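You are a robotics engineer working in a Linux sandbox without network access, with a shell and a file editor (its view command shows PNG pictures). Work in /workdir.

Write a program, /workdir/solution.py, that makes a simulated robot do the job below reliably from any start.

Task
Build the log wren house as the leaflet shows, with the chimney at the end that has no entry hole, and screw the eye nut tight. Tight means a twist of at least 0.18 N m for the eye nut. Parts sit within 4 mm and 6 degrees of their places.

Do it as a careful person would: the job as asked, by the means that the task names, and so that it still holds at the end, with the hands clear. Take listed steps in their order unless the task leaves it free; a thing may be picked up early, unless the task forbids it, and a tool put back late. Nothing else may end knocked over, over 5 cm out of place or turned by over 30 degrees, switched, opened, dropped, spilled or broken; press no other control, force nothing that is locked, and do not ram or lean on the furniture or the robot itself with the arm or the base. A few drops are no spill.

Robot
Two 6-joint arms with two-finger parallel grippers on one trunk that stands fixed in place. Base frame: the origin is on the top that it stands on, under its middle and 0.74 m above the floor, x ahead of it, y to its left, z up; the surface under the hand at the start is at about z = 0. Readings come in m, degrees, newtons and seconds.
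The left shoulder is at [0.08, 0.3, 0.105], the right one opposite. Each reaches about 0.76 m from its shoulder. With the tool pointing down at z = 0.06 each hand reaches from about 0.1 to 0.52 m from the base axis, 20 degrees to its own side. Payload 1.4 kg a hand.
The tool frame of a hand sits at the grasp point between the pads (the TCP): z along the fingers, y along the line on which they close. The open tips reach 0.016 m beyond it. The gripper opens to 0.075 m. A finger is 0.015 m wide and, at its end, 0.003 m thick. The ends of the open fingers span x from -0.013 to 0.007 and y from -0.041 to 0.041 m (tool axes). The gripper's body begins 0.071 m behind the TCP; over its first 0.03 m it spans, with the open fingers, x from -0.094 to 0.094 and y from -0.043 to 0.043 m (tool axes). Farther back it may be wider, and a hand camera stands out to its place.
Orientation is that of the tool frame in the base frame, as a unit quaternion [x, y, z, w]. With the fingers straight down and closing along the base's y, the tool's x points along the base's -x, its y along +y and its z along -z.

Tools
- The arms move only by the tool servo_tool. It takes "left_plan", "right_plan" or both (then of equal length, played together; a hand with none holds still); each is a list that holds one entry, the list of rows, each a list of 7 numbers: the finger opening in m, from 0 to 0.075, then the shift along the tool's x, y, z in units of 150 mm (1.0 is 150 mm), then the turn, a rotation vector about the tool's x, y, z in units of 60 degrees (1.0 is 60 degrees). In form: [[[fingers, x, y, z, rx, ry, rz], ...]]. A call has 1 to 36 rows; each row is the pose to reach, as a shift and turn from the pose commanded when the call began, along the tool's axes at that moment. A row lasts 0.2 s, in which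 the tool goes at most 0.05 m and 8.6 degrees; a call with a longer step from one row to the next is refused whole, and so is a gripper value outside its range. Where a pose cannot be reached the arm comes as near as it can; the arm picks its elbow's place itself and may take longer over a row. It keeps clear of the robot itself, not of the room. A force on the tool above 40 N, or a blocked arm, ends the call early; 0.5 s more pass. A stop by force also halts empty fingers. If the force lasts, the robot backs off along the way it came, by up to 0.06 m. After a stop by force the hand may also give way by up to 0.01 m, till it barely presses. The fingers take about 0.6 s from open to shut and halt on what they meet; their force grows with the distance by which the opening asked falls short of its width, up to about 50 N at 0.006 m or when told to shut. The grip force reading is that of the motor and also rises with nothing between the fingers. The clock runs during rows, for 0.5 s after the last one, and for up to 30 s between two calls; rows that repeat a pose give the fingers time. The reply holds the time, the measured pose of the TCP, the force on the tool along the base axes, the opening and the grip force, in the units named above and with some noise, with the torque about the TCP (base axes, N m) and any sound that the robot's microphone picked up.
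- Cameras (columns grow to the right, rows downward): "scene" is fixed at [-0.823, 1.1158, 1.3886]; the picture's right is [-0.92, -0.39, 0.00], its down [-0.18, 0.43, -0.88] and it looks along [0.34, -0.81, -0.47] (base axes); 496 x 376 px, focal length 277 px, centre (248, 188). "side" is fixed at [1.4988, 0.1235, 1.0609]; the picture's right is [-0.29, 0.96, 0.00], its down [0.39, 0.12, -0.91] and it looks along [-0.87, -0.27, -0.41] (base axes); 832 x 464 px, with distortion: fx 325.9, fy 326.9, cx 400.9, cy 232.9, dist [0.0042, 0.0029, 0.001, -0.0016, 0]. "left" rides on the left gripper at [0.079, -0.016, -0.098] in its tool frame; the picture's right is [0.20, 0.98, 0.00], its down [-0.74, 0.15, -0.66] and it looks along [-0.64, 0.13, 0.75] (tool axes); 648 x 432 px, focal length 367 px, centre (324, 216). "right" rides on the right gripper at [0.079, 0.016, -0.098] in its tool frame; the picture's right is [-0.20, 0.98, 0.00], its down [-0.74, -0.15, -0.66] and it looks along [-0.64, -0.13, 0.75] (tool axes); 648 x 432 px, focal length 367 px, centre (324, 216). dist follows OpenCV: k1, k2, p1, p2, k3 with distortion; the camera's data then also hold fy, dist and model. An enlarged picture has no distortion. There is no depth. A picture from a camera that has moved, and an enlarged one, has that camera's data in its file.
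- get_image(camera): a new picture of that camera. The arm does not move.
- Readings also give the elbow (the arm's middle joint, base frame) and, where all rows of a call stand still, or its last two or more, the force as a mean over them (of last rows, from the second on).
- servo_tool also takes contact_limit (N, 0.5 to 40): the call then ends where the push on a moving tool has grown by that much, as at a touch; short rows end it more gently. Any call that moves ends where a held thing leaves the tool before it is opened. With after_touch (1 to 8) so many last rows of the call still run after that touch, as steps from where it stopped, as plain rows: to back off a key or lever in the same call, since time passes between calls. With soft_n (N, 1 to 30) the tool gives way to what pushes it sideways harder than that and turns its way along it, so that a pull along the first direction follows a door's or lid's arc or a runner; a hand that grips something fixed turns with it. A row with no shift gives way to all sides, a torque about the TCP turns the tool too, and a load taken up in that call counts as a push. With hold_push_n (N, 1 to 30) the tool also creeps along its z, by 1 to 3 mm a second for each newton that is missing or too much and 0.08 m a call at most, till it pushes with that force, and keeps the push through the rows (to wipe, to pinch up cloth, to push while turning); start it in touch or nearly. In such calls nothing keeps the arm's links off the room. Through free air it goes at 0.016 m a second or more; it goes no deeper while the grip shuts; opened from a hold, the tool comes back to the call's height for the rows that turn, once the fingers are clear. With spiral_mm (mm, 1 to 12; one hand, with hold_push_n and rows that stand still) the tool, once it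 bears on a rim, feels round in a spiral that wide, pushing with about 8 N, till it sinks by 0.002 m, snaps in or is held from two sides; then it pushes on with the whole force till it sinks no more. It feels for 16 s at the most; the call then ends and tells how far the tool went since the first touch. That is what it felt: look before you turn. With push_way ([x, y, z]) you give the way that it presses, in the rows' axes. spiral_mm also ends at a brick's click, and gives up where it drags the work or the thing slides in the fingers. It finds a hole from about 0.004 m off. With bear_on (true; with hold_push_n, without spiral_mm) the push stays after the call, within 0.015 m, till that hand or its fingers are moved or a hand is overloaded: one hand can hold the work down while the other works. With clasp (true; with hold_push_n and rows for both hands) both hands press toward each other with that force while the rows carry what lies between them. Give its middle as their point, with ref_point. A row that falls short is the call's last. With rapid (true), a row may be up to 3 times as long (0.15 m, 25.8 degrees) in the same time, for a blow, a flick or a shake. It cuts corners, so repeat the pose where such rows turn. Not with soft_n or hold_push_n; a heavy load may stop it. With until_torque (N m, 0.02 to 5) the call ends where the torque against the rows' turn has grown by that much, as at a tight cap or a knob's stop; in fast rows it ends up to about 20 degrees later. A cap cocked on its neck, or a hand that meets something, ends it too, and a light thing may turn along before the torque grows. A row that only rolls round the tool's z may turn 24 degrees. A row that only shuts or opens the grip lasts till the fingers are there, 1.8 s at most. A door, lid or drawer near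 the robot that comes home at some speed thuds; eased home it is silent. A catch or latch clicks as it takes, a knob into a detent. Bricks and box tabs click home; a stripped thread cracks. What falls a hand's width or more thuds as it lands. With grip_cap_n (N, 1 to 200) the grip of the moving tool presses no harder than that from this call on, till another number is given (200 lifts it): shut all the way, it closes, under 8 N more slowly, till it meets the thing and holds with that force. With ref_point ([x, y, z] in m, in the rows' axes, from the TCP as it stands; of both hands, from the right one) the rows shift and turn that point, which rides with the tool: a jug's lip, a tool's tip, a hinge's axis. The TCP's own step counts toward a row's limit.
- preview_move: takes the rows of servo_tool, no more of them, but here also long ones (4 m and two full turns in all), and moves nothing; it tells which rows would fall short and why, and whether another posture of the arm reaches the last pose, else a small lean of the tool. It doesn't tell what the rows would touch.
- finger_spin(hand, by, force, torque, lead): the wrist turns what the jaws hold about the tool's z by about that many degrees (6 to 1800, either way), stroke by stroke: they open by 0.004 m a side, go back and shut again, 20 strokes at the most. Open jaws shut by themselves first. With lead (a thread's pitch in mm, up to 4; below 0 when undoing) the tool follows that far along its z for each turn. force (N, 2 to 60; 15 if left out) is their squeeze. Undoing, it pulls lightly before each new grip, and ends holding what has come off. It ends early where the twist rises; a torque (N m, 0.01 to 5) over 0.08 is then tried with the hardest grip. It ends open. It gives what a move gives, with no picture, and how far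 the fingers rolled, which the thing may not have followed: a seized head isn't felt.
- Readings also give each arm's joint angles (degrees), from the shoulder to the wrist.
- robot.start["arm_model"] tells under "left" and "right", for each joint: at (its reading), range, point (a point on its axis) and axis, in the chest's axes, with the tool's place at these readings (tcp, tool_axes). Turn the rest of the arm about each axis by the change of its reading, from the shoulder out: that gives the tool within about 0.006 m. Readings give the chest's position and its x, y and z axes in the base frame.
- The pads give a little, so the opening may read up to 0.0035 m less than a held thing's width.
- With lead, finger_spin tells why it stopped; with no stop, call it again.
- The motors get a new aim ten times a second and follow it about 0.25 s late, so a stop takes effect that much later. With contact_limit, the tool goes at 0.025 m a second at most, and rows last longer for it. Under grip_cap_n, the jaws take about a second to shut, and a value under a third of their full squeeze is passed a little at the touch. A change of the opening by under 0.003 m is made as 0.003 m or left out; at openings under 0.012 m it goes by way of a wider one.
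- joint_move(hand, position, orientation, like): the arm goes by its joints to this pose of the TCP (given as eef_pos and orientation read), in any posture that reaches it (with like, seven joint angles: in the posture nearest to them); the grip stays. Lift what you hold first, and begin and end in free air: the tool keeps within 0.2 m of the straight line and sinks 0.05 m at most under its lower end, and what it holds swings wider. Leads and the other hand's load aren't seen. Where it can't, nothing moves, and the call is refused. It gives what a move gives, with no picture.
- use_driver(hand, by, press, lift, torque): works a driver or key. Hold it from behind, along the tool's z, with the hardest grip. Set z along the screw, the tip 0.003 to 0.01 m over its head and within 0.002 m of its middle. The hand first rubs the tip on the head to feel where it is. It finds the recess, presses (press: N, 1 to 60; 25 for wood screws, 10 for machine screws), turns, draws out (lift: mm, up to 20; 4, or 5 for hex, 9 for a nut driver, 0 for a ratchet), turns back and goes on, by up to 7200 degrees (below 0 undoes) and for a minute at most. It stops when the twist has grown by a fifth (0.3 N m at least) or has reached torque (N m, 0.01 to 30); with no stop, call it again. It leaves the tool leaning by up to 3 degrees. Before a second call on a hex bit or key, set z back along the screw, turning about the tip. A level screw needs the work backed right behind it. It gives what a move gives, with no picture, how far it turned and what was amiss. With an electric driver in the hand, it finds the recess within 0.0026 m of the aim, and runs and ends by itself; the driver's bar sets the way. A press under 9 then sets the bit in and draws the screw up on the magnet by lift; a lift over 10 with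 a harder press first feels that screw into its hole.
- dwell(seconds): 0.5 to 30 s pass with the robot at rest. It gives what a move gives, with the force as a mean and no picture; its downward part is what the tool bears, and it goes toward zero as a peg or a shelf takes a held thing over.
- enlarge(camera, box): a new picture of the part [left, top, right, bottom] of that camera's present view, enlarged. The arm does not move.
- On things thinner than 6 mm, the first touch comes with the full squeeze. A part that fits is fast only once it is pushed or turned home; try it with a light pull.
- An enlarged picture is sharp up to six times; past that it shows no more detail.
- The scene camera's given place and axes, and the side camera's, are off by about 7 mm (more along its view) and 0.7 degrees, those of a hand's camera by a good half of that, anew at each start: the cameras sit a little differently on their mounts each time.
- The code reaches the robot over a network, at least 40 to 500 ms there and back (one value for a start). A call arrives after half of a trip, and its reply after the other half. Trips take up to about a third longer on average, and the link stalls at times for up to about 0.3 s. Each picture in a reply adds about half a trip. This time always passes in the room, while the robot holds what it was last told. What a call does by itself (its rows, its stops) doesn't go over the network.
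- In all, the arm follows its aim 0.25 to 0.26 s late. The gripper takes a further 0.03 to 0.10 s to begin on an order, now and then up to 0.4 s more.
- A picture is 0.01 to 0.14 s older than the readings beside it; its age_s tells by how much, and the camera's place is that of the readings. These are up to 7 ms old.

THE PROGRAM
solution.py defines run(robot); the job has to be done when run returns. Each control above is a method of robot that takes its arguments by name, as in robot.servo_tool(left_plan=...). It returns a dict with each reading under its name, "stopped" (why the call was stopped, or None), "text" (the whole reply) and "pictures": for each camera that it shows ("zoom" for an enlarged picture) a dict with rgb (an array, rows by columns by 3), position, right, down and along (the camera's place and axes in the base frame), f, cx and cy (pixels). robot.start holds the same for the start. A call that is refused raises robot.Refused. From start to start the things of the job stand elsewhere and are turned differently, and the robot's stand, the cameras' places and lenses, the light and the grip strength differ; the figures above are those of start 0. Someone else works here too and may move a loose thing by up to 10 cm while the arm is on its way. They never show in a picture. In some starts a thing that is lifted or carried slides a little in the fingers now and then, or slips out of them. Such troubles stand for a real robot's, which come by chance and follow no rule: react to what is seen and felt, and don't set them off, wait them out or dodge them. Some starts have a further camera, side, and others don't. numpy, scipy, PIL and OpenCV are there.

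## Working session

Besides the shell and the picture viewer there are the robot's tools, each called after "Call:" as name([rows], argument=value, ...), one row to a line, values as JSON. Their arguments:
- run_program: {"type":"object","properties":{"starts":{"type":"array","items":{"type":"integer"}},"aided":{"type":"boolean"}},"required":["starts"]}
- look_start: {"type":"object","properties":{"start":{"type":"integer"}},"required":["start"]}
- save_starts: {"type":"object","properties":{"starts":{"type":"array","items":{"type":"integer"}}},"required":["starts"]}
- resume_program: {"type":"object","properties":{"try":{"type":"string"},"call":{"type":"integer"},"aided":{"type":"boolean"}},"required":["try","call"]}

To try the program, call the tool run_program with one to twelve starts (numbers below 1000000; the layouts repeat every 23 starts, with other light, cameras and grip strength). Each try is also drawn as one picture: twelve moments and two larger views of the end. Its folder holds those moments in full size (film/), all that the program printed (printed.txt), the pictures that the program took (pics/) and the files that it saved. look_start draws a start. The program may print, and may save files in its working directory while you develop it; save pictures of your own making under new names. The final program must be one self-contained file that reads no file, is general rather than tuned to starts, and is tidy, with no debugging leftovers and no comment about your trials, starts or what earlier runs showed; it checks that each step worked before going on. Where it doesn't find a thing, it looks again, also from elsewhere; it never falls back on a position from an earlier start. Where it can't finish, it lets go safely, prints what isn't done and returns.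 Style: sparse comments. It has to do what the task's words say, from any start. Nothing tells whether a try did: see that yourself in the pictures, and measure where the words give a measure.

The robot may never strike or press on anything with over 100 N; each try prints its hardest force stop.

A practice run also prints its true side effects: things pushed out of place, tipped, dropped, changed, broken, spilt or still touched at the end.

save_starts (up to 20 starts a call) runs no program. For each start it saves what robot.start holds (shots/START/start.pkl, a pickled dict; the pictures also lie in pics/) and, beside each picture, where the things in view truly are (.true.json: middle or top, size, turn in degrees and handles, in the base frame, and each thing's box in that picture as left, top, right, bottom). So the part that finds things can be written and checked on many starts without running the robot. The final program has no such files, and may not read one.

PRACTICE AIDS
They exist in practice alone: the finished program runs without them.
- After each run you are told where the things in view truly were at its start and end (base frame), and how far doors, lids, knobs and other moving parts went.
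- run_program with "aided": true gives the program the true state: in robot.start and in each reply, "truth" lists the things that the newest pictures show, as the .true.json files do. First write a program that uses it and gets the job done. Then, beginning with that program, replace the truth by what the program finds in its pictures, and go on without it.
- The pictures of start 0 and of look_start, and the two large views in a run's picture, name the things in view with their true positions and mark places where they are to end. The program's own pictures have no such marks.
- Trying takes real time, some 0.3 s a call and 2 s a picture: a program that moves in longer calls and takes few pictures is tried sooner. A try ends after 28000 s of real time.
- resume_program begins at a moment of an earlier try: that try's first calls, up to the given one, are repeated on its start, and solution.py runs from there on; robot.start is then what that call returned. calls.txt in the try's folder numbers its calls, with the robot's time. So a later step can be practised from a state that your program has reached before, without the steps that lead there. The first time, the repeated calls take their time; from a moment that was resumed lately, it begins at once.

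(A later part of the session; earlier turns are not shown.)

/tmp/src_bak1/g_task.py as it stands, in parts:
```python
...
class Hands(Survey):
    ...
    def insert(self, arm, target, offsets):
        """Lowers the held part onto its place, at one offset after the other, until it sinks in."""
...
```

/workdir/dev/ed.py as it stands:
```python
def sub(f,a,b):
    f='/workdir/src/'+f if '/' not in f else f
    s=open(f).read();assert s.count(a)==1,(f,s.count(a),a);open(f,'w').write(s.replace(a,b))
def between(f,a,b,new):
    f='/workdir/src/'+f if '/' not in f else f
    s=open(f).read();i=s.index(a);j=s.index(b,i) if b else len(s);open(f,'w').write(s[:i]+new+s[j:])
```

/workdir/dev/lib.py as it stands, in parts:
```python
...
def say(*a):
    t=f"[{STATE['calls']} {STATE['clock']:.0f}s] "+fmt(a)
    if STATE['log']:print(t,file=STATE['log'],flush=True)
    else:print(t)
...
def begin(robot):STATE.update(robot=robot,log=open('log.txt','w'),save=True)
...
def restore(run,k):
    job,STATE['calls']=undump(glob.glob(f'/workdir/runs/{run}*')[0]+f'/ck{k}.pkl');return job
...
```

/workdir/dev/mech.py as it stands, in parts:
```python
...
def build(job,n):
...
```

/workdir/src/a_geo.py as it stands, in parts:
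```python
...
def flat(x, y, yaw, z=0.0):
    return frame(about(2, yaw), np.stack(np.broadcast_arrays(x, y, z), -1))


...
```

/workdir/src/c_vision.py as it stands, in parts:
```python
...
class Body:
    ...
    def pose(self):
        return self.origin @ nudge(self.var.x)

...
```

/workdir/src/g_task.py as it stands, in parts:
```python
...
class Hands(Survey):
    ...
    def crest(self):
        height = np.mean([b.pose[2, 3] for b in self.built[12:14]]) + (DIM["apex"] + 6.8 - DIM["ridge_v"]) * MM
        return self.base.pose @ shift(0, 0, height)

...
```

```bash
cd /workdir; cat src/g_task.py; cat dev/mech.py dev/lib.py dev/sum.py dev/ed.py; cat solution.py
```

```text
# ---------------------------------------------------------------- handling parts

def pinches(width, points, leans, turns=(0, 180), rolls=(0,), depth=7, best=0, extra=0):
    """Grasps of a part (mm, degrees); one that comes in rolled rights the part as it shuts."""
    for point, yaw, lean, roll in itertools.product(points, turns, leans, rolls):
        G = flat(0, 0, yaw * DEG) @ frame(DOWN @ about(1, lean * DEG)) @ shift(-MM, 0, (depth - 14) * MM)
        at = shift(np.array(point) * MM)
        cost = extra + abs(lean) / 30 + abs(point[0] * -math.cos(yaw * DEG) - best) / 30 + abs(roll) / 5
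        yield at @ G, at @ turn(EX * roll * DEG) @ G, cost, width * MM, width * MM + SPARE + abs(roll) * 0.7 * MM


class Hold:
    """How deep a kind of part sits in its place, from how high it is lowered, and its grasps."""

    def __init__(self, engage, rise, *grasps):
        self.engage, self.rise = engage * MM, rise * MM
        self.grasps, self.reaches, self.costs, self.widths, self.openings = map(np.array, zip(*itertools.chain(*grasps)))


SPARE, LIFT, COURSE = 16 * MM, 45 * MM, 11.3 * MM
STEEP, WIDE, FOUR = range(-30, 31, 10), range(-42, 43, 7), (0, 90, 180, 270)
GABLE_HOLD = Hold(5.5, 34, pinches(20.5, [(0, 0, 50), (16, 0, 44), (-16, 0, 44)], WIDE, rolls=(0, 8, -8, 16, -16, 24, -24)))
HOLDS = dict(
    log=Hold(5.4, 28, pinches(20.7, [(x, 0, 0) for x in (0, 12, -12, 26, -26)], STEEP, best=12)),
    plain=GABLE_HOLD, entry=GABLE_HOLD,
    roof=Hold(11, 26, pinches(13.5, [(x, 0, 16) for x in (0, 18, -18)], STEEP)),
    ridge=Hold(22, 42, pinches(41.2, [(x, 0, 12) for x in (0, 15, -15, 35, -35, 60, -60)], WIDE),
               pinches(9.7, [(58, 0, 27)], WIDE, FOUR, depth=4, extra=7)),
    chimney=Hold(12, 28, pinches(24.3, [(0, 0, 22)], WIDE, FOUR)),
    nut=Hold(3, 25, pinches(21, [(0, 0, 4.5)], [s * a for s in (1, -1) for a in range(58, 111, 6)], (90, 270), depth=5)))


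class Hands(Survey):
    doubt = 0.0

    def park(self, arm):
        self.travel(arm, arm.model.joints(frame(DOWN, (0.27, 0.36 * arm.side, 0.14))))

    def go(self, arm, T, width=None):
        """Travels to a pose; the other arm makes way if it has to."""
        goal = arm.model.joints(T)
        room, alone = (self.room(arm, goal[None], OPEN, arm.load(), alone=alone)[0] for alone in (False, True))
        if room < min(alone, 2 * ROOM):
            self.park(self.arms[-arm.side])
        try:
            self.travel(arm, goal, width)
        except Setback as trouble:
            if str(trouble) != "no clear way":
                raise
            self.park(self.arms[-arm.side])
            self.travel(arm, goal, width)

    def rate(self, arm, body, tools, rise, opening, care=1):
        """Cost of having the tool at these poses and risen from them; infinite where the arm or the room forbids."""
        Q = arm.model.joints(tools), arm.model.joints(shift(rise) @ tools)
        free = np.minimum(leeway(arm.side, Q[0]), leeway(arm.side, Q[1]))
        cost, i = np.full(len(free), np.inf), np.flatnonzero(free > 1.5 * DEG)
        if len(i):
            room = np.minimum(*[self.room(arm, q[i], opening, skip=[body], alone=True) for q in Q])
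            strain = 1.5 * np.exp(-free[i] / (5 * DEG)) + 0.15 * np.abs(Q[0][i, 5]) + 2 * np.maximum(0, 55 * DEG - Q[0][i, 2])
            cost[i] = np.where(room > 0.5 * MM, care * strain + 3 * np.exp(-room / (2.5 * MM)), np.inf)
        return cost

    def taking(self, arm, body, pose, further):
        """Cost of each grasp for taking a part up from a pose, added to its further cost."""
        hold = HOLDS[body.kind]
        cost = further + hold.costs
        for opening in np.unique(hold.openings):
            i = (hold.openings == opening) & np.isfinite(cost)
            cost[i] += self.rate(arm, body, pose @ hold.reaches[i], LIFT * EZ, opening)
        return cost

    def setting(self, arm, body, pose, rise, care=1):
        """Cost of each grasp for setting a part down at a pose."""
        hold = HOLDS[body.kind]
        cost = np.zeros(len(hold.costs))
        for width in np.unique(hold.widths):
            grasps, each = np.unique(hold.grasps[hold.widths == width], axis=0, return_inverse=True)
            cost[hold.widths == width] = self.rate(arm, body, pose @ grasps, rise, width + SPARE, care)[each.ravel()]
        return cost

    def spots(self, body, count):
        """Poses in which a part can lie on a free patch of the table."""
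        x, y, yaw = self.random.uniform((0.12, -0.34, -math.pi), (0.52, 0.34, math.pi), (40 * count, 3)).T
        poses = flat(x, y, yaw) @ resting(body.kind, *RESTS[body.kind][0])
        points = put(poses, body.shape.balls[::2])
        room = self.table.sides(points[..., 1]).min(1)
        for other in self.standing() + self.fixtures:
            if other is not body:
                room = np.minimum(room, other.shape.distance(put(inv(other.pose), points), 0.04).min(1))
        return poses[np.argsort(-np.minimum(room, 0.035), kind="stable")[:count]] if (room > 0.012).sum() > count else poses[room > 0.012]

    def plan(self, parts, aims):
        """The best part, arm and grasp, and where to take it: to its place, or to a spot that is handier."""
        hold, ends, plans = HOLDS[parts[0].kind], {}, [(np.inf,)]
        for arm in self.arms.values():
            costs = np.array([self.setting(arm, parts[0], aim(), hold.rise * aim()[:3, 2], 2) for aim in aims])
            ends[arm] = costs.min(0)
            for body in parts:
                cost = self.taking(arm, body, body.pose, ends[arm] + self.random.random(len(hold.costs)) * self.doubt)
                plans.append((cost.min(), body, arm, cost.argmin(), aims[costs[:, cost.argmin()].argmin()]))
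        for body in parts if min(p[0] for p in plans) > 9 else ():
            starts = {arm: self.taking(arm, body, body.pose, 0) for arm in ends}
            for spot in self.spots(body, 60) if np.isfinite(list(starts.values())).any() else ():
                later = min(self.taking(arm, body, spot, end).min() for arm, end in ends.items())
                for arm, start in starts.items() if later < np.inf else ():
                    cost = 0.5 * (start + self.setting(arm, body, spot, LIFT * EZ)) + later + 2
                    plans.append((cost.min(), body, arm, cost.argmin(), spot))
        best = min(plans, key=lambda p: p[0])
        note("log", "cost", best[0])
        if best[0] == np.inf:
            raise Setback(f"no grasp takes the {parts[0].kind} to its place")
        return best[1:]

    def pick(self, arm, body, k):
        hold, up = HOLDS[body.kind], shift(LIFT * EZ)
        G = hold.reaches[k]
        self.go(arm, up @ body.pose @ G, OPEN)
        before = body.pose
        if self.review(arm)[1].get(body, 0) < 0.45 or gap(before, body.pose)[0] > 9 * MM:
            if body in self.bodies:
                self.lose(body)
            raise Setback("it is not where it was")
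        self.grip(arm, hold.openings[k])
        self.line(arm, shift(0, 0, 8 * MM) @ body.pose @ G, step=15 * MM, hold=1)
        arm.learn()
        self.line(arm, body.pose @ G, step=4 * MM, hold=1)
        pose = inv(arm.pose()) @ body.pose @ G @ inv(hold.grasps[k])
        self.grip(arm, 0.0, hold=1)
        note("log", "grip", body.kind, arm.opening * 1e3, (pose - inv(hold.grasps[k]))[:3, 3] * 1e3)
        if abs(arm.opening + MM - hold.widths[k]) > 4 * MM:
            self.grip(arm, hold.openings[k])
            self.lose(body)
            raise Setback("the grip missed")
        body.holder, arm.held = arm.side, body
        body.set(pose)
        self.line(arm, up @ arm.pose(arm.goal), step=15 * MM, hold=1)
        arm.learn(0.1)
        body.pinch(3, 4)
        self.measure([self.shoot(arm, self.stances())], [body], reaches=(6, 2.5, 1.2))

    def release(self, arm, rise):
        body, pose = arm.held, arm.pose()
        body.holder = arm.held = None
        body.set(pose @ body.pose)
        self.line(arm, pose, width=float(arm.opening) + SPARE, hold=3)
        self.line(arm, shift(rise) @ pose, step=12 * MM, hold=2)
        arm.learn(0.1)

    def set_down(self, arm, spot):
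        body = arm.held
        self.go(arm, shift(LIFT * EZ) @ spot @ inv(body.pose))
        self.review(arm)
        self.line(arm, *[shift(0, 0, z * MM) @ spot @ inv(body.pose) for z in (8, -3)], step=8 * MM, hold=1)
        self.release(arm, LIFT * EZ)
        body.set(spot)
        self.review(arm)

    def marks(self):
        """The house so far, each part free to have shifted within its play."""
        for body in self.built:
            body.loosen([0.5, 0.5, 0.15], [0.6 if body.kind in ("plain", "entry") else 0.15, 0.15, 0.3])
        self.base.loosen([0.5, 0.5, 0.01], [0.01, 0.01, 0.2])
        return [self.cleats, self.base, *self.built]

    def inspect(self, arm, body, touching=False):
        """Where both cameras show a part to be among those of the house, and how sure that is."""
        other, stances = self.arms[-arm.side], self.stances(0.35 if touching else 0.1)
        points = put(body.state(stances)[0], body.shape.balls)
        views = [self.shoot(arm, stances), self.shoot(other, stances, np.r_[points, points - 25 * MM * EZ])]
        score = self.measure(views, [body], self.marks(), (4, 2.2, 1.2), learn=not touching)[body]
        return body.state(stances)[0], score

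    def watch(self, arm, body, keep=True):
        """Has the other hand's camera look at a part from the side."""
        points = put(body.state(self.stances())[0], body.shape.balls)
        near = 0.16 + 0.7 * body.shape.radius
        return any(self.face(self.arms[-arm.side], points, (near, near + more), rise, [body], keep)
                   for more, rise in ((0.1, (12, 40)), (0.2, (0, 60))))

    def lower(self, arm, target):
        """Rehearses the way down until it ends right over the place, then presses on; tells if the hand sank."""
        body = arm.held
        engage = HOLDS[body.kind].engage

        def tool(height):
            return target @ shift(*-self.drift, height) @ inv(body.pose)

        def error():
            return (inv(target) @ arm.pose() @ body.pose)[:3, 3]

        for attempt in range(8):
            self.line(arm, tool(engage + 12 * MM), tool(engage + 2 * MM), step=5 * MM, hold=1)
            miss = error()[:2]
            note("log", "  rehearse", error() * 1e3, rotvec(inv(target) @ arm.pose() @ body.pose) / DEG, (arm.q - arm.goal) / DEG, self.drift * 1e3)
            if np.abs(miss).max() < (0.5 + 0.07 * attempt) * MM:
                break
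            self.drift = self.drift + miss * max(0.75 - 0.15 * attempt, 0.4)
        self.line(arm, tool(engage - 10 * MM), step=4 * MM, hold=1)
        note("log", "  peck", error() * 1e3, rotvec(inv(target) @ arm.pose() @ body.pose) / DEG, (arm.q - arm.goal) / DEG)
        if error()[2] > engage - (2.5 if engage < 6 * MM else 5) * MM:
            return False
        if engage > 6 * MM:
            self.line(arm, tool(-5 * MM), step=4 * MM, hold=1)
            note("log", "  down", error() * 1e3)
        return True

    def misfit(self, body, T, target):
        """How far the worst end of a part at T is from its place, with height counted half as much again."""
        ends = np.outer((1, -1), EX) * min(0.055, body.shape.high[0])
        miss = put(inv(target) @ T, ends) - ends
        note("log", "  misfit", miss.ravel() * 1e3, rotvec(inv(target) @ T) / DEG)
        return max(np.abs(miss * (1, 1, 1.5)).max(), gap(T, target)[1] / DEG * 0.7 * MM)

    def place(self, arm, aim):
        body, target = arm.held, aim()
        rise = HOLDS[body.kind].rise * target[:3, 2]
        self.go(arm, shift(rise) @ target @ inv(body.pose))
        self.drift = np.zeros(2)
        for attempt in range(12):
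            if attempt % 4 == 0:
                self.watch(arm, body, keep=not attempt)
            body.pinch(2.5, 3)
            self.inspect(arm, body)
            offset = min(max(attempt - 2, 0) * 0.3, 1.5) * MM * about(2, 2.4 * attempt)[0]
            if self.lower(arm, aim() @ shift(offset)):
                body.pinch(2, 3)
                if self.misfit(body, self.inspect(arm, body, touching=True)[0], aim()) < 3.8 * MM:
                    break
            hover = shift(0.8 * rise) @ aim() @ inv(body.pose)
            self.line(arm, shift(0.8 * rise) @ arm.pose(), hover, step=8 * MM, hold=2)
            arm.learn(0.1)
        else:
            raise Setback("it would not go in")
        self.release(arm, rise)
        for look in range(3):
            body.set(aim(), 1.5, 1.5)
            T, score = self.inspect(arm, body)
            note("log", "PLACED", body.kind, attempt, score, body.pose[:3, 3] * 1e3)
            if self.misfit(body, T, aim()) < 3.3 * MM and score > 0.4:
                return self.built.append(body)
            self.watch(arm, body, keep=False)
        raise Setback("it does not sit")

    def wall(self, course, sign, flip):
        """Place of a log or gable: by the plan, drawn toward the notches of the logs below."""
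        spot = (sign * 0.055, 0, math.pi / 2 + flip) if course % 2 else (0, sign * 0.055, flip)
        T = self.base.pose @ flat(*spot, DIM["sill_z"] * MM + min(course, 6) * COURSE)
        if course == 1:
            return T
        notches = np.array([put(inv(T) @ b.pose, (s * 0.055, 0, 0)) for s in (1, -1)
                            for b in self.built[2 * course - 4:2 * course - 2]])
        a, b = (notches[norm(notches[:, :2] - (s * 0.055, 0)).argmin()] for s in (1, -1))
        return T @ flat(*(0.7 * (a + b)[:2] / 2), 0.7 * (a - b)[1] / 0.11)

    def slope(self, sign, flip):
        """Place of a roof board, on the gables' pegs."""
        pitch = math.atan2(DIM["apex"] - DIM["eave"], DIM["gable_l"])
        feet = [put(turn(EY * s * pitch), EX * s * DIM["peg_s"] * MM) + EZ * DIM["apex"] * MM for s in (1, -1)]
        gables = sorted(self.built[12:14], key=lambda b: b.pose[0, 3])
        near, far = (max(put(b.pose, feet), key=lambda p: sign * p[1]) for b in gables)
        heading = math.atan2((far - near)[1], (far - near)[0])
        return flat(*((near + far) / 2)[:2], heading, (near + far)[2] / 2) @ turn(-EX * sign * pitch) @ flat(0, 0, flip)

    def crest(self):
        height = np.mean([b.pose[2, 3] for b in self.built[12:14]]) + (DIM["apex"] + 6.8 - DIM["ridge_v"]) * MM
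        return self.base.pose @ shift(0, 0, height)

    def flue(self, quarter):
        return self.built[16].pose @ flat(DIM["stub_x"] * MM, 0, quarter * math.pi / 2, DIM["ridge_h"] * MM)

    def vacancies(self):
        """What the leaflet asks for next: kinds of part, each with a function that gives its place."""
        n, flips = len(self.built), (0, math.pi)
        if n < 14:
            wanted = [("log" if n < 12 else "plain" if s > 0 else "entry", partial(self.wall, n // 2 + 1, s, f))
                      for s in (1, -1) for f in flips]
        elif n < 16:
            wanted = [("roof", partial(self.slope, s, f)) for s in (1, -1) for f in flips]
        else:
            wanted = [("ridge", self.crest)] if n == 16 else [("chimney", partial(self.flue, k)) for k in range(4)]
        return [(kind, aim) for kind, aim in wanted if all(gap(aim(), b.pose)[0] > 9 * MM for b in self.built[-1:])]

    def advance(self):
        """Takes one more part to its place, or a step nearer to it."""
        if self.missing:
            self.search(self.lead, 1)
        wanted = self.vacancies()
        kind = next((kind for kind, _ in wanted if any(b.kind == kind for b in self.loose())), None)
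        if kind is None:
            raise Setback(f"no {wanted[0][0]} is to be found")
        body, arm, k, goal = self.plan([b for b in self.loose() if b.kind == kind], [aim for w, aim in wanted if w == kind])
        note("plan", self, body, arm, k, goal)
        self.pick(arm, body, k)
        if callable(goal):
            self.place(arm, goal)
        else:
            self.set_down(arm, goal)
from lib import *
def build(job,n):
    fails=0
    while len(job.built)<n:
        try:job.advance()
        except Setback as e:
            say('SETBACK',e);fails+=1
            if fails>4 or any(a.held for a in job.arms.values()) or 'not where' not in str(e):raise
            continue
        if STATE['save']:checkpoint(job)
def dry(s):
    from fake import Fake
    job=Hands(Fake());j,V=undump(f'/tmp/boot{s}.pkl')
    for k in job.arms:job.arms[k].model=j.arms[k].model
    job.bodies,job.base,job.cleats,job.table=j.bodies,j.base,j.cleats,j.table
    job.fixtures+=[Body("easel", b.pose) for b in job.bodies if b.kind == "leaflet"];job.tell_gables(V)
    job.measure=lambda v,l,*a,**k:{b:1 for b in l};job.review=lambda v:(None,{b:1 for b in job.bodies});job.misfit=lambda *a:0
    return job
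if __name__=='__main__':
    for s in sys.argv[1:]:
        job=dry(s);build(job,18);say('cpu',time.process_time());dump(job,f'/tmp/dry{s}.pkl')
import os
os.environ['OMP_NUM_THREADS']=os.environ['OPENBLAS_NUM_THREADS']='1'
import glob,pickle,sys,time,copy,traceback
STATE=dict(calls=0,fits=0,log=None,clock=0,save=False)
def fmt(a):
    return ' '.join(f'{x:.2f}' if isinstance(x,(float,np.floating)) or (isinstance(x,np.ndarray) and x.ndim==0) else str(x) for x in a)
def say(*a):
    t=f"[{STATE['calls']} {STATE['clock']:.0f}s] "+fmt(a)
    if STATE['log']:print(t,file=STATE['log'],flush=True)
    else:print(t)
def note(what,*a):
    if what=='call':
        STATE['calls']+=1;STATE['clock']=a[2].get('clock',STATE['clock']);STATE['reply']=a[2] if 'clock' in a[2] else STATE.get('reply')
        if a[2].get('stopped'):say('STOPPED',a[0],a[2]['stopped'])
        for l in a[2].get('text','').split('\n'):
            if l and not l.startswith(('clock','left_','right_','chest','head pan','left joints','right joints','stops so far','stopped in row')) and 'clock' in a[2]:say('  TEXT',l[:200])
    elif what=='log':
        if not str(a[0]).startswith(('  guess','   settle','sight','fingers')) or STATE['calls']>45:say(*a)
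    elif what=='plan':
        job,b,arm,k,aim=a;G=HOLDS[b.kind].reaches[k];T=aim() if callable(aim) else aim;job.robot.shut=HOLDS[b.kind].widths[k]-.001
        say('PLAN' if callable(aim) else 'DETOUR',len(job.built),b.kind,b.pose[:3,3],arm.name,G[:3,3]*1e3,'lean',math.acos(-G[2,2])/DEG,'roll',math.asin(G[2,1])/DEG,T[:3,3]*1e3,arm.model.joints(T@HOLDS[b.kind].grasps[k])/DEG)
    elif what=='views':
        if STATE['save']:dump(a,'survey.pkl')
    elif what=='measure':
        rig,views,loose,marks,scores=a;STATE['fits']+=1;k=STATE['calls']
        say(' fit',*[f"{b.kind} {scores[b]:.2f} d={b.var.x[:3]*1e3} {b.var.x[3:]/DEG}" for b in loose[:2]],'|'+' '.join(f'{scores[b]:.2f}' for b in loose[2:]),*([f'marks {np.mean([scores[b] for b in marks]):.2f}']+[f'{views[0].stances[v.side].slack.x/DEG}' for v in views[:2]] if marks else []))
        if STATE['save']:
            W=[]
            for v in views:
                w=copy.copy(v);w.rgb=cv2.imencode('.jpg',v.rgb,[cv2.IMWRITE_JPEG_QUALITY,96])[1];W.append(w)
            dump((W,loose,marks,rig.bodies),f'fit{k}.pkl')
for _f in sorted(glob.glob('/workdir/src/*.py')):
    exec(compile(open(_f).read(),_f,'exec'))
sys.path.insert(0,'/workdir/dev')
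from sheet import sheet
np.set_printoptions(precision=2,suppress=True,linewidth=200)
class P(pickle.Pickler):
    def persistent_id(s,o):
        if isinstance(o,Shape):return next(k for k,v in SHAPES.items() if v is o)
        if o is STATE.get('robot',s) or type(o).__name__=='Fake':return 'robot'
        if getattr(o,'__name__','')=='<lambda>':return 'robot'
class U(pickle.Unpickler):
    def persistent_load(s,k):return STATE.get('robot') if k=='robot' else SHAPES[k]
def dump(o,f):
    with open(f,'wb') as h:P(h).dump(o)
def undump(f):return U(open(f,'rb')).load()
def loadfit(run,k):
    W,loose,marks,bodies=undump(glob.glob(f'/workdir/runs/{run}*')[0]+f'/fit{k}.pkl')
    for w in W:w.rgb=cv2.imdecode(w.rgb,1)
    return W,loose,marks,bodies
def begin(robot):STATE.update(robot=robot,log=open('log.txt','w'),save=True)
def checkpoint(job):dump((job,STATE['calls']),f"ck{STATE['calls']}.pkl");say('CHECKPOINT cpu',time.process_time())
def restore(run,k):
    job,STATE['calls']=undump(glob.glob(f'/workdir/runs/{run}*')[0]+f'/ck{k}.pkl');return job
def draw(view,bodies,others=(),up=1,edges=None):
    im=cv2.resize(view.rgb,None,fx=up,fy=up,interpolation=cv2.INTER_CUBIC) if up!=1 else view.rgb.copy()
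    bl=Blockers(view,[*bodies,*others])
    for b in bodies:
        e=Edges(view,b,bl,1.2*MM,limit=2000)
        if not e.count: continue
        a=e.agreement()
        for p,k in zip((e.uv+.5)*up-.5,a):
            cv2.circle(im,tuple(np.round(p*16).astype(int).tolist()),12,(0,255,0) if k>.3 else (0,120,255),-1,cv2.LINE_AA,4)
    return im
def readq(side,r):
    a=np.delete(r[('left','right')[side<0]+'_joint angles'],2)*DEG
    return np.array([-side*a[0],a[1],a[2],a[3],side*(a[4]-math.pi/2),-side*a[5]])
def known1(job):
    for s,x in pickle.load(open('/workdir/dev/cal1f.pkl','rb')).items():job.arms[s].model.var.x=x
    job.bodies=[Body(k,p) for k,p in pickle.load(open('/workdir/dev/scene1.pkl','rb'))[0]]
    job.fixtures.append(Body('leaflet',flat(.6028,.055,-3.7*DEG)))
import sys,re,glob
import numpy as np
for d in sorted(glob.glob(f'/workdir/runs/{sys.argv[1]}*')):
    print('==',d[14:]);L=open(d+'/log.txt').read().split('\n');reh=pk=0;on=False;last=''
    for l in L:
        on=on or 'CHECKPOINT' in l
        if not on:
            if re.search('Traceback|Error|Setback',l):print(l[:170])
            continue
        if 'rehearse' in l:reh+=1
        elif 'peck' in l:pk+=1
        elif ' PLAN ' in l:last=re.sub(r' +',' ',l);reh=pk=0;last=' '.join(last.split(' ')[3:5])+(' L' if 'left' in l else ' R')
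        elif 'PLACED' in l:print(f"{last} r{reh}p{pk} {l.split()[5]}{l.split()[0]}]",end='; ')
        elif re.search('SETBACK|LOST|STOPPED|DETOUR|TEXT|Error|NUT',l):print('\n  ',l[:170])
    print('\n  end',[l for l in L if l.startswith('[')][-1][:14])
def sub(f,a,b):
    f='/workdir/src/'+f if '/' not in f else f
    s=open(f).read();assert s.count(a)==1,(f,s.count(a),a);open(f,'w').write(s.replace(a,b))
def between(f,a,b,new):
    f='/workdir/src/'+f if '/' not in f else f
    s=open(f).read();i=s.index(a);j=s.index(b,i) if b else len(s);open(f,'w').write(s[:i]+new+s[j:])
import sys;sys.path.insert(0,'/workdir/dev')
from mech import *
def run(robot):
    begin(robot)
    try:
        job=Hands(robot);job.survey();checkpoint(job);build(job,18)
    except Exception: say(traceback.format_exc())
```

```bash
cd /workdir; ls v | head -50; ls runs | tail -12; tail -40 runs/027_start2/log.txt | cut -c1-230; cat start0/pics/000_scene.true.json 2>/dev/null | head -c 1500
```

```text
a.png
b.png
c.png
d.png
e.png
s2.txt
s6.txt
022_start13
023_start13
024_start13
025_start13
026_start0
026_start13
026_start2
026_start4
027_start1
027_start10
027_start2
027_start7
[548 874s]  fit ridge 0.82 d=[ 1.55 -0.35 -0.03] [ 0.01 -0.08  0.31] |
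[552 880s] grip ridge 41.40 [ 0.43  0.08 -0.11]
[554 882s]  fit ridge 0.74 d=[-2.32 -0.1   1.89] [-0.12  0.22 -0.04] |
[562 896s]  fit ridge 0.79 d=[-1.04  0.14  0.43] [ 0.28  0.11 -0.32] | marks 0.16 [ 0.02 -0.06 -0.03  0.06 -0.04 -0.  ] [ 0.03  0.05 -0.04 -0.11  0.06 -0.05]
[563 899s]   rehearse [-0.04 -0.98 23.23] [-0.34  0.48 -0.07] [-0.17  0.39 -0.47  0.63  0.19 -0.03] [0. 0.]
[564 901s]   rehearse [-0.38  0.48 22.32] [-0.52  0.63  0.05] [-0.06  0.65 -0.65  0.78  0.19 -0.05] [-0.03 -0.74]
[565 903s]   peck [-1.33 -0.51 11.3 ] [-0.45  0.54  0.09] [-0.04  0.25 -0.34  0.75  0.18 -0.07]
[566 905s]   down [ 1.04 -0.68  1.42]
[568 905s]  fit ridge 0.77 d=[-0.37 -0.1  -0.26] [-0.21  0.6  -0.15] | marks 0.12 [ 0.3  -0.23 -0.16  0.28 -0.22  0.37] [-0.19  0.07 -0.15 -0.08  0.19 -0.16]
[568 905s]   misfit [-0.76 -0.93  2.98 -0.75  0.33  2.63] [-0.01 -0.18 -0.66]
[571 908s]  fit ridge 0.80 d=[0.08 0.09 0.32] [-0.   -0.1   0.08] | marks 0.16 [ 0.13 -0.07 -0.03  0.07 -0.02  0.02] [ 0.02  0.03 -0.05 -0.1   0.04 -0.  ]
[572 910s]   rehearse [-0.35  0.09 22.83] [-0.36  0.24 -0.04] [ 0.01  0.23 -0.12  0.34 -0.06  0.03] [-0.03 -0.74]
[573 912s]   peck [-0.5  -0.68 11.25] [-0.36  0.28 -0.11] [-0.06  0.13 -0.11  0.45 -0.03  0.04]
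[574 914s]   down [ 0.63 -0.77  1.32]
[576 914s]  fit ridge 0.77 d=[-0.26 -0.1  -0.16] [-0.02  0.73 -0.13] | marks 0.12 [ 0.34 -0.2  -0.13  0.19 -0.12  0.32] [-0.13  0.05 -0.09 -0.09  0.11 -0.2 ]
[576 914s]   misfit [-0.62 -0.85  2.53 -0.61  0.11  2.38] [ 0.66 -0.08 -0.5 ]
[580 918s]  fit ridge 0.79 d=[-0.23 -1.26  2.59] [-0.68  0.01 -0.73] | marks 0.14 [-0.02 -0.04 -0.01  0.07 -0.1  -0.05] [ 0.   -0.02 -0.07 -0.08 -0.02 -0.03]
[580 918s] PLACED ridge 1 0.79 [334.79 -25.75 150.61]
[580 918s]   misfit [ 0.26 -1.93  2.55  0.27 -0.53  2.57] [-0.68  0.01 -0.73]
[584 921s]  fit ridge 0.79 d=[ 0.43 -1.16  2.35] [-0.79  0.07 -0.77] | marks 0.23 [-0.04 -0.01 -0.    0.02 -0.07 -0.01] [-0.15 -0.01 -0.06 -0.11 -0.1   0.02]
[584 921s] PLACED ridge 1 0.79 [334.95 -25.67 150.39]
[584 921s]   misfit [ 0.53 -1.95  2.27  0.54 -0.47  2.4 ] [-0.78  0.07 -0.77]
[588 925s]  fit ridge 0.80 d=[-0.09 -1.03  2.38] [-0.57  0.05 -0.75] | marks 0.22 [-0.02  0.    0.01  0.02 -0.05  0.01] [ 0.   -0.02 -0.07 -0.05 -0.02  0.01]
[588 925s] PLACED ridge 1 0.80 [334.32 -25.49 150.44]
[588 925s]   misfit [ 0.28 -1.88  2.35  0.29 -0.36  2.43] [-0.57  0.05 -0.79]
[590 929s] SETBACK it does not sit
[590 929s] Traceback (most recent call last):
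  File "solution.py", line 6, in run
    job=Hands(robot);job.survey();checkpoint(job);build(job,18)
                                                  ~~~~~^^^^^^^^
  File "/workdir/dev/mech.py", line 5, in build
    try:job.advance()
        ~~~~~~~~~~~^^
  File "/workdir/src/g_task.py", line 296, in advance
    self.place(arm, goal)
    ~~~~~~~~~~^^^^^^^^^^^
  File "/workdir/src/g_task.py", line 243, in place
    raise Setback("it does not sit")
lib.Setback: it does not sit
```

View /workdir/start0/pics/000_left.png

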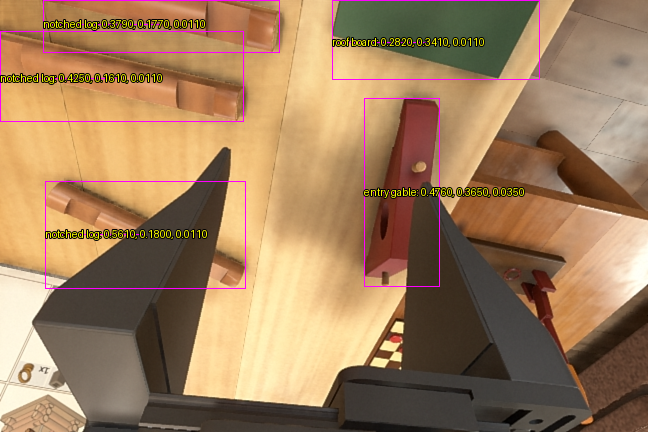

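```bash
cd /workdir; grep -h "misfit" runs/027_start2/log.txt | tail -22 | cut -c1-120; grep -E "PLACED|PLAN" runs/027_start2/log.txt | tail -14 | cut -c1-200; cat dev/show.py; cat dev/fake.py
```

```text
[324 534s]   misfit [-1.12  0.37  0.51 -1.11 -0.16  0.68] [-0.19  0.09  0.28]
[344 565s]   misfit [-0.19  0.74  0.88 -0.19  0.23  0.86] [ 0.03 -0.01  0.27]
[348 569s]   misfit [-0.3   0.79  0.98 -0.3   0.34  0.95] [ 1.18 -0.01  0.24]
[367 596s]   misfit [ 0.1  -1.46  2.2   0.16 -0.87  5.7 ] [-0.67  1.83 -0.3 ]
[381 620s]   misfit [-0.34 -0.44  1.49 -0.33  0.8   0.64] [ 0.33 -0.44 -0.64]
[385 624s]   misfit [-0.24 -0.25  1.29 -0.24  0.02  1.24] [ 0.38 -0.03 -0.14]
[412 670s]   misfit [0.37 1.09 5.44 0.48 0.56 0.52] [ 1.05 -2.56  0.3 ]
[420 680s]   misfit [-0.05 -1.06 -0.04 -0.05 -0.97  0.34] [ 0.85  0.2  -0.05]
[424 684s]   misfit [-0.3  -0.83  0.94 -0.29 -0.38  1.24] [ 0.28  0.15 -0.24]
[446 718s]   misfit [0.08 0.32 1.38 0.09 0.7  1.4 ] [-0.32  0.01 -0.2 ]
[450 722s]   misfit [0.1  0.38 1.19 0.1  0.75 1.28] [-0.    0.04 -0.19]
[472 764s]   misfit [-0.56  0.5   1.39 -0.56  0.51  1.29] [ 0.61 -0.05 -0.01]
[476 768s]   misfit [-0.63  0.61  1.2  -0.63  0.71  1.1 ] [ 0.01 -0.06 -0.05]
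[498 800s]   misfit [-0.54 -0.75  0.94 -0.54 -0.89  0.73] [ 0.3  -0.11  0.07]
[502 804s]   misfit [-0.65 -0.64  1.19 -0.64 -0.62  0.9 ] [ 0.09 -0.15 -0.01]
[523 832s]   misfit [-0.68  0.3   0.27 -0.68  0.3   0.58] [ 0.18  0.16 -0.  ]
[527 836s]   misfit [-0.61  1.21  0.26 -0.61  1.15  0.37] [0.33 0.05 0.03]
[568 905s]   misfit [-0.76 -0.93  2.98 -0.75  0.33  2.63] [-0.01 -0.18 -0.66]
[576 914s]   misfit [-0.62 -0.85  2.53 -0.61  0.11  2.38] [ 0.66 -0.08 -0.5 ]
[580 918s]   misfit [ 0.26 -1.93  2.55  0.27 -0.53  2.57] [-0.68  0.01 -0.73]
[584 921s]   misfit [ 0.53 -1.95  2.27  0.54 -0.47  2.4 ] [-0.78  0.07 -0.77]
[588 925s]   misfit [ 0.28 -1.88  2.35  0.29 -0.36  2.43] [-0.57  0.05 -0.79]
[385 624s] PLAN 11 log [ 0.49 -0.16  0.01] right [-12.23   0.     7.07] lean 10.00 roll 0.00 [335.  -79.7  84.4] [38.92 16.59 91.99 63.94 -7.42 37.97]
[424 684s] PLACED log 1 0.64 [334.43 -80.66  85.49]
[424 684s] PLAN 12 plain [ 0.59  0.11 -0.  ] left [ 3.2   1.74 56.06] lean 38.05 roll 16.00 [389.85 -25.66  84.4 ] [-40.02  25.07  72.15  55.57 -26.68  45.9 ]
[450 722s] PLACED plain 0 0.85 [389.19 -25.23  85.64]
[450 722s] PLAN 13 entry [ 0.53  0.28 -0.  ] left [-1.57  0.   56.89] lean 21.00 roll 0.00 [279.76 -25.03  84.4 ] [-56.05  16.47  80.69  61.79 -12.09  33.12]
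[476 768s] PLACED entry 0 0.79 [281.06 -24.64  85.55]
[476 768s] PLAN 14 roof [ 0.37  0.33 -0.  ] left [-1.  0. 23.] lean 0.00 roll 0.00 [334.91  23.07 120.  ] [-29.07  12.76  94.35  51.84 -30.74 -31.65]
[502 804s] PLACED roof 0 0.77 [336.28  22.7  120.54]
[502 804s] PLAN 15 roof [ 0.39 -0.39 -0.  ] right [-1.  0. 23.] lean 0.00 roll 0.00 [335.52 -75.33 119.85] [20.48 11.65 95.99 58.9  31.41 24.16]
[527 836s] PLACED roof 0 0.71 [336.19 -76.25 119.43]
[544 866s] PLAN 16 ridge [ 0.51 -0.24  0.  ] right [-3.2   0.   18.31] lean 35.00 roll 0.00 [335.15 -24.96 148.13] [ 52.4   10.96  85.22  60.51 -28.02  45.87]
[580 918s] PLACED ridge 1 0.79 [334.79 -25.75 150.61]
[584 921s] PLACED ridge 1 0.79 [334.95 -25.67 150.39]
[588 925s] PLACED ridge 1 0.80 [334.32 -25.49 150.44]
from lib import *
run=sys.argv[1];ims=[];lab=[];raw='raw' in sys.argv
for k in sys.argv[2:]:
    if not k.isdigit():continue
    W,loose,marks,bodies=loadfit(run,k)
    for w in W[:4]:
        ims.append(w.rgb if raw else draw(w,[*loose,*marks],[b for b in bodies if b not in loose and b not in marks]));lab.append(k)
sheet(ims,'/workdir/v/a.png',3 if len(ims)>4 else 2,1 if len(ims)>4 else 1.3,lab)
from lib import *
class Fake:
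    """Kinematic stand-in for dry runs."""
    class Refused(Exception):pass
    def __init__(s):
        s.T={1:frame(DOWN,(.4,.297,.13)),-1:frame(DOWN,(.4,-.297,.13))};s.w={1:.075,-1:.075};s.t=0;s.start=s.reply();s.job=None
    def reply(s):
        r=dict(clock=s.t,stopped=None,text='')
        for k,n in((1,'left'),(-1,'right')):
            q=inverse(k,s.T[k])/DEG
            r.update({n+'_joint angles':np.insert(q*(-k,1,1,1,k,-k)+(0,0,0,0,90,0),2,0),n+'_eef_pos':s.T[k][:3,3],n+'_orientation':Rotation.from_matrix(s.T[k][:3,:3]).as_quat(),n+'_grip_width':s.w[k],n+'_ft_torque':[0,0,0]})
        return r
    def servo_tool(s,**kw):
        for k,n in((1,'left'),(-1,'right')):
            if n+'_plan' in kw:
                T0=s.T[k];rows=kw[n+'_plan'][0];assert len(rows)<=36
                for r in rows:
                    T=T0@frame(rot(np.array(r[4:])*60*DEG),np.array(r[1:4])*.15);d,a=gap(T,s.T[k]);assert d<.05 and a<8.6*DEG,(d,a/DEG);s.T[k]=T
                    s.w[k]=r[0] if r[0]>0 else getattr(s,'shut',.02)
                s.t+=.2*len(rows)+.8
        return s.reply()
    def joint_move(s,hand,position,orientation,like):
        s.T[1 if hand=='left' else -1]=frame(Rotation.from_quat(orientation).as_matrix(),position);s.t+=1;return s.reply()
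    def get_image(s,camera):return dict(pictures={camera:dict(rgb=np.zeros((432,648,3),np.uint8),f=366.9,cx=324,cy=216)})
    def enlarge(s,camera,box):return dict(pictures=dict(zoom=dict(rgb=np.zeros((432,648,3),np.uint8),f=366.9,cx=324,cy=216)))
    def dwell(s,seconds):s.t+=seconds;return s.reply()
```

```bash
cd /workdir; cat > /tmp/e.py <<'E'
import sys;sys.path.insert(0,'/workdir/dev')
from ed import *
sub('g_task.py','45 * MM, 11.3 * MM','45 * MM, 11.48 * MM')
between('g_task.py','    def crest(self):','    def flue','''    def crest(self):
        near, far = sorted((put(b.pose, EZ * DIM["apex"] * MM) for b in self.built[12:14]), key=lambda p: p[0])
        heading = math.atan2((far - near)[1], (far - near)[0])
        return flat(*self.base.pose[:2, 3], heading, (near + far)[2] / 2 + (9.1 - DIM["ridge_v"]) * MM)

''')
E
python /tmp/e.py; cat > solution.py <<'E'
import sys;sys.path.insert(0,'/workdir/dev')
from mech import *
def run(robot):
    begin(robot)
    try:
        job=restore('027_start2',544);build(job,18)
    except Exception: say(traceback.format_exc())
E
```

```text
(no output)
```

Call:
resume_program(try="027_start2", call=544)

```text
start 2: the program ran to its end; ended at 979 s after 68 calls; force stops 0; side effects: none; picture: runs/028_start2/film.png
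truly, at the start (base frame, m): notched log middle [0.163, 0.134, 0.011], turned 90.0 degrees; notched log middle [0.207, 0.133, 0.011], turned -86.0 degrees; notched log middle [0.28, 0.175, 0.011], turned -109.0 degrees; notched log middle [0.353, 0.168, 0.011], turned -89.0 degrees; notched log middle [0.099, -0.14, 0.011], turned -20.0 degrees; notched log middle [0.419, 0.16, 0.011], turned -96.0 degrees; notched log middle [0.516, 0.02, 0.011], turned 96.0 degrees; notched log middle [0.207, -0.283, 0.011], turned 81.0 degrees; notched log middle [0.494, -0.161, 0.011], turned -101.0 degrees; notched log middle [0.308, -0.215, 0.011], turned -90.0 degrees; notched log middle [0.374, -0.207, 0.011], turned -94.0 degrees; notched log middle [0.421, -0.223, 0.011], turned -88.0 degrees; entry gable middle [0.528, 0.283, 0.035], turned 64.0 degrees; plain gable middle [0.588, 0.103, 0.035], turned 78.0 degrees; roof board middle [0.373, 0.326, 0.011], turned -90.0 degrees; roof board middle [0.385, -0.387, 0.011], turned -86.0 degrees
truly, at the end (base frame, m): notched log middle [0.281, -0.025, 0.05], turned 90.0 degrees; notched log middle [0.282, -0.026, 0.073], turned -90.0 degrees; notched log middle [0.336, 0.03, 0.039], turned 0.0 degrees; notched log middle [0.337, 0.029, 0.062], turned -1.0 degrees; notched log middle [0.39, -0.025, 0.027], turned 90.0 degrees; notched log middle [0.391, -0.027, 0.073], turned -91.0 degrees; notched log middle [0.337, 0.028, 0.084], turned 179.0 degrees; notched log middle [0.28, -0.025, 0.027], turned 90.0 degrees; notched log middle [0.336, -0.082, 0.084], turned 179.0 degrees; notched log middle [0.391, -0.026, 0.05], turned -90.0 degrees; notched log middle [0.335, -0.08, 0.039], turned 180.0 degrees; notched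 log middle [0.336, -0.081, 0.062], turned 179.0 degrees; entry gable middle [0.282, -0.026, 0.119], turned -90.0 degrees; plain gable middle [0.391, -0.027, 0.119], turned 89.0 degrees; roof board middle [0.338, 0.029, 0.128], turned -91.0 degrees; roof board middle [0.337, -0.082, 0.128], turned -91.0 degrees
```

```bash
cd /workdir; cut -c1-200 runs/028_start2/log.txt
```

```text
[544 0s] cost 3.77
[544 0s] PLAN 16 ridge [ 0.51 -0.24  0.  ] right [-3.2   0.   18.31] lean 35.00 roll 0.00 [335.14 -24.95 150.43] [ 52.49  11.31  84.22  61.59 -28.39  46.81]
[548 874s]  fit ridge 0.80 d=[ 1.29 -0.36 -0.03] [-0.   -0.09  0.39] |
[552 880s] grip ridge 41.30 [ 1.03  0.01 -0.19]
[554 882s]  fit ridge 0.75 d=[-1.65 -0.    1.78] [ 0.07  0.18 -0.08] |
[562 896s]  fit ridge 0.78 d=[-1.17  0.23  0.39] [ 0.09  0.08 -0.24] | marks 0.16 [ 0.01 -0.06 -0.02  0.1  -0.04 -0.02] [ 0.05  0.05 -0.05 -0.13  0.07 -0.04]
[563 899s]   rehearse [-0.34 -0.78 23.24] [-0.34  0.41  0.04] [-0.1   0.31 -0.36  0.53  0.16 -0.09] [0. 0.]
[564 901s]   rehearse [-0.5   1.21 21.45] [-0.36  0.43  0.31] [ 0.08  0.37 -0.02  0.1   0.2  -0.19] [-0.25 -0.58]
[565 904s]   rehearse [ 0.02 -1.16 22.29] [-0.12  0.36  0.12] [-0.15 -0.06  0.36 -0.07  0.3  -0.19] [-0.55  0.15]
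[566 906s]   rehearse [-0.49  0.62 22.13] [-0.51  0.61  0.35] [ 0.04  0.53 -0.44  0.57  0.27 -0.26] [-0.54 -0.38]
[567 908s]   peck [ 0.03 -0.12 10.93] [-0.48  0.59  0.25] [-0.09  0.48 -0.55  0.68  0.28 -0.28]
[568 910s]   down [-0.02 -0.6  -0.94]
[570 910s]  fit ridge 0.77 d=[-0.18 -0.18 -0.33] [-0.1   0.42 -0.16] | marks 0.12 [ 0.26 -0.2  -0.23  0.3  -0.35  0.14] [-0.17  0.   -0.18 -0.05  0.2  -0.18]
[570 910s]   misfit [-0.93 -0.67  0.87 -0.93 -0.64  0.54] [ 0.07 -0.17 -0.01]
[574 914s]  fit ridge 0.79 d=[-0.38 -1.25  0.39] [-0.56 -0.03 -0.2 ] | marks 0.14 [ 0.02 -0.02 -0.01  0.01 -0.04 -0.01] [ 0.   -0.03 -0.08 -0.09 -0.02 -0.03]
[574 914s] PLACED ridge 0 0.79 [334.72 -25.89 150.77]
[574 914s]   misfit [ 0.05 -1.54  0.41  0.05 -1.02  0.34] [-0.56 -0.03 -0.27]
[574 914s] CHECKPOINT cpu 3.01
[574 914s] cost 1.80
[574 914s] PLAN 17 chimney [0.13 0.01 0.  ] left [-3.94  0.   27.87] lean 42.00 roll 0.00 [392.7  -26.37 169.91] [-53.89  23.01  64.26  60.41  31.67 -43.81]
[577 920s]  fit chimney 0.74 d=[ 0.07 -1.01  0.15] [-0.1   0.07 -0.14] nut 0.60 d=[-0.87 -0.5  -1.84] [ 0.61 -1.93  0.6 ] |
[581 926s] grip chimney 24.40 [-0.83 -0.76  0.11]
[583 928s]  fit chimney 0.70 d=[-2.12  0.54  0.47] [-0.42  3.18 -0.13] |
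[592 947s]  fit chimney 0.69 d=[ 0.72 -0.04  0.09] [-0.11 -1.66  0.28] | marks 0.12 [-0.09 -0.   -0.04 -0.12 -0.07 -0.06] [ 0.1   0.07  0.04 -0.02 -0.01 -0.  ]
[593 950s]   rehearse [-0.85 -0.34 12.56] [ 0.24  0.41 -0.1 ] [-0.03  0.37 -0.4   0.48 -0.2  -0.02] [0. 0.]
[594 952s]   rehearse [-1.6  -0.22 11.76] [ 0.48  0.51 -0.34] [-0.21  0.31 -0.19  0.52 -0.18  0.09] [-0.64 -0.25]
[595 955s]   rehearse [-1.15  0.73 12.95] [ 0.41  0.46 -0.23] [-0.2   0.11 -0.16  0.67 -0.12 -0.02] [-1.6  -0.38]
[596 957s]   rehearse [-0.11 -0.87 11.75] [ 0.37  0.47 -0.35] [-0.22  0.28 -0.12  0.39 -0.2   0.06] [-2.12 -0.06]
[597 959s]   rehearse [ 1.36  0.38 13.13] [ 0.31  0.43 -0.33] [ 0.01  0.31 -0.45  0.49 -0.3   0.28] [-2.16 -0.4 ]
[598 962s]   rehearse [-0.54 -0.04 12.94] [ 0.49  0.47 -0.47] [-0.18  0.29 -0.41  0.64 -0.22  0.28] [-1.62 -0.25]
[599 963s]   peck [1.77 0.47 9.62] [-0.51 -0.89 -0.1 ] [-0.11 -0.71 -0.33 -0.03  0.36  0.2 ]
[602 966s]  fit chimney 0.80 d=[ 0.16 -0.04  0.02] [ 0.07 -0.51 -0.65] | marks 0.15 [ 0.07 -0.03 -0.    0.01  0.    0.01] [ 0.13  0.02  0.07  0.06 -0.02  0.01]
[603 969s]   rehearse [ 0.42  0.93 12.17] [0.14 0.45 0.13] [ 0.02  0.1   0.06  0.35 -0.19 -0.26] [-1.62 -0.25]
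[604 971s]   rehearse [-0.36  0.03 12.51] [-0.02  0.33 -0.03] [-0.03 -0.25  0.57 -0.06 -0.24 -0.14] [-1.3   0.45]
[605 973s]   peck [-0.14 -0.34  1.09] [-0.11  0.24 -0.07] [-0.03 -0.24  0.47 -0.12 -0.25 -0.1 ]
[606 974s]   down [ 1.27  0.11 -0.71]
[608 974s]  fit chimney 0.79 d=[ 0.53  0.07 -0.25] [-0.01 -0.22 -0.14] | marks 0.14 [-0.17 -0.25  0.07  0.1   0.08 -0.02] [ 0.2   0.15  0.17 -0.03  0.16 -0.14]
[608 974s]   misfit [ 0.07 -0.24  0.5   0.07 -0.19  0.17] [-0.18 -0.78 -0.12]
[612 978s]  fit chimney 0.76 d=[0.33 0.3  0.33] [ 0.85 -0.27 -0.48] | marks 0.11 [-0.05 -0.02 -0.01  0.01 -0.03  0.02] [ 0.16  0.09  0.03 -0.02  0.12  0.03]
[612 978s] PLACED chimney 1 0.76 [393.47 -25.95 169.84]
[612 978s]   misfit [ 0.02 -0.29  0.25  0.02 -0.05  0.13] [ 0.83 -0.29 -0.56]
[612 978s] CHECKPOINT cpu 6.77
```

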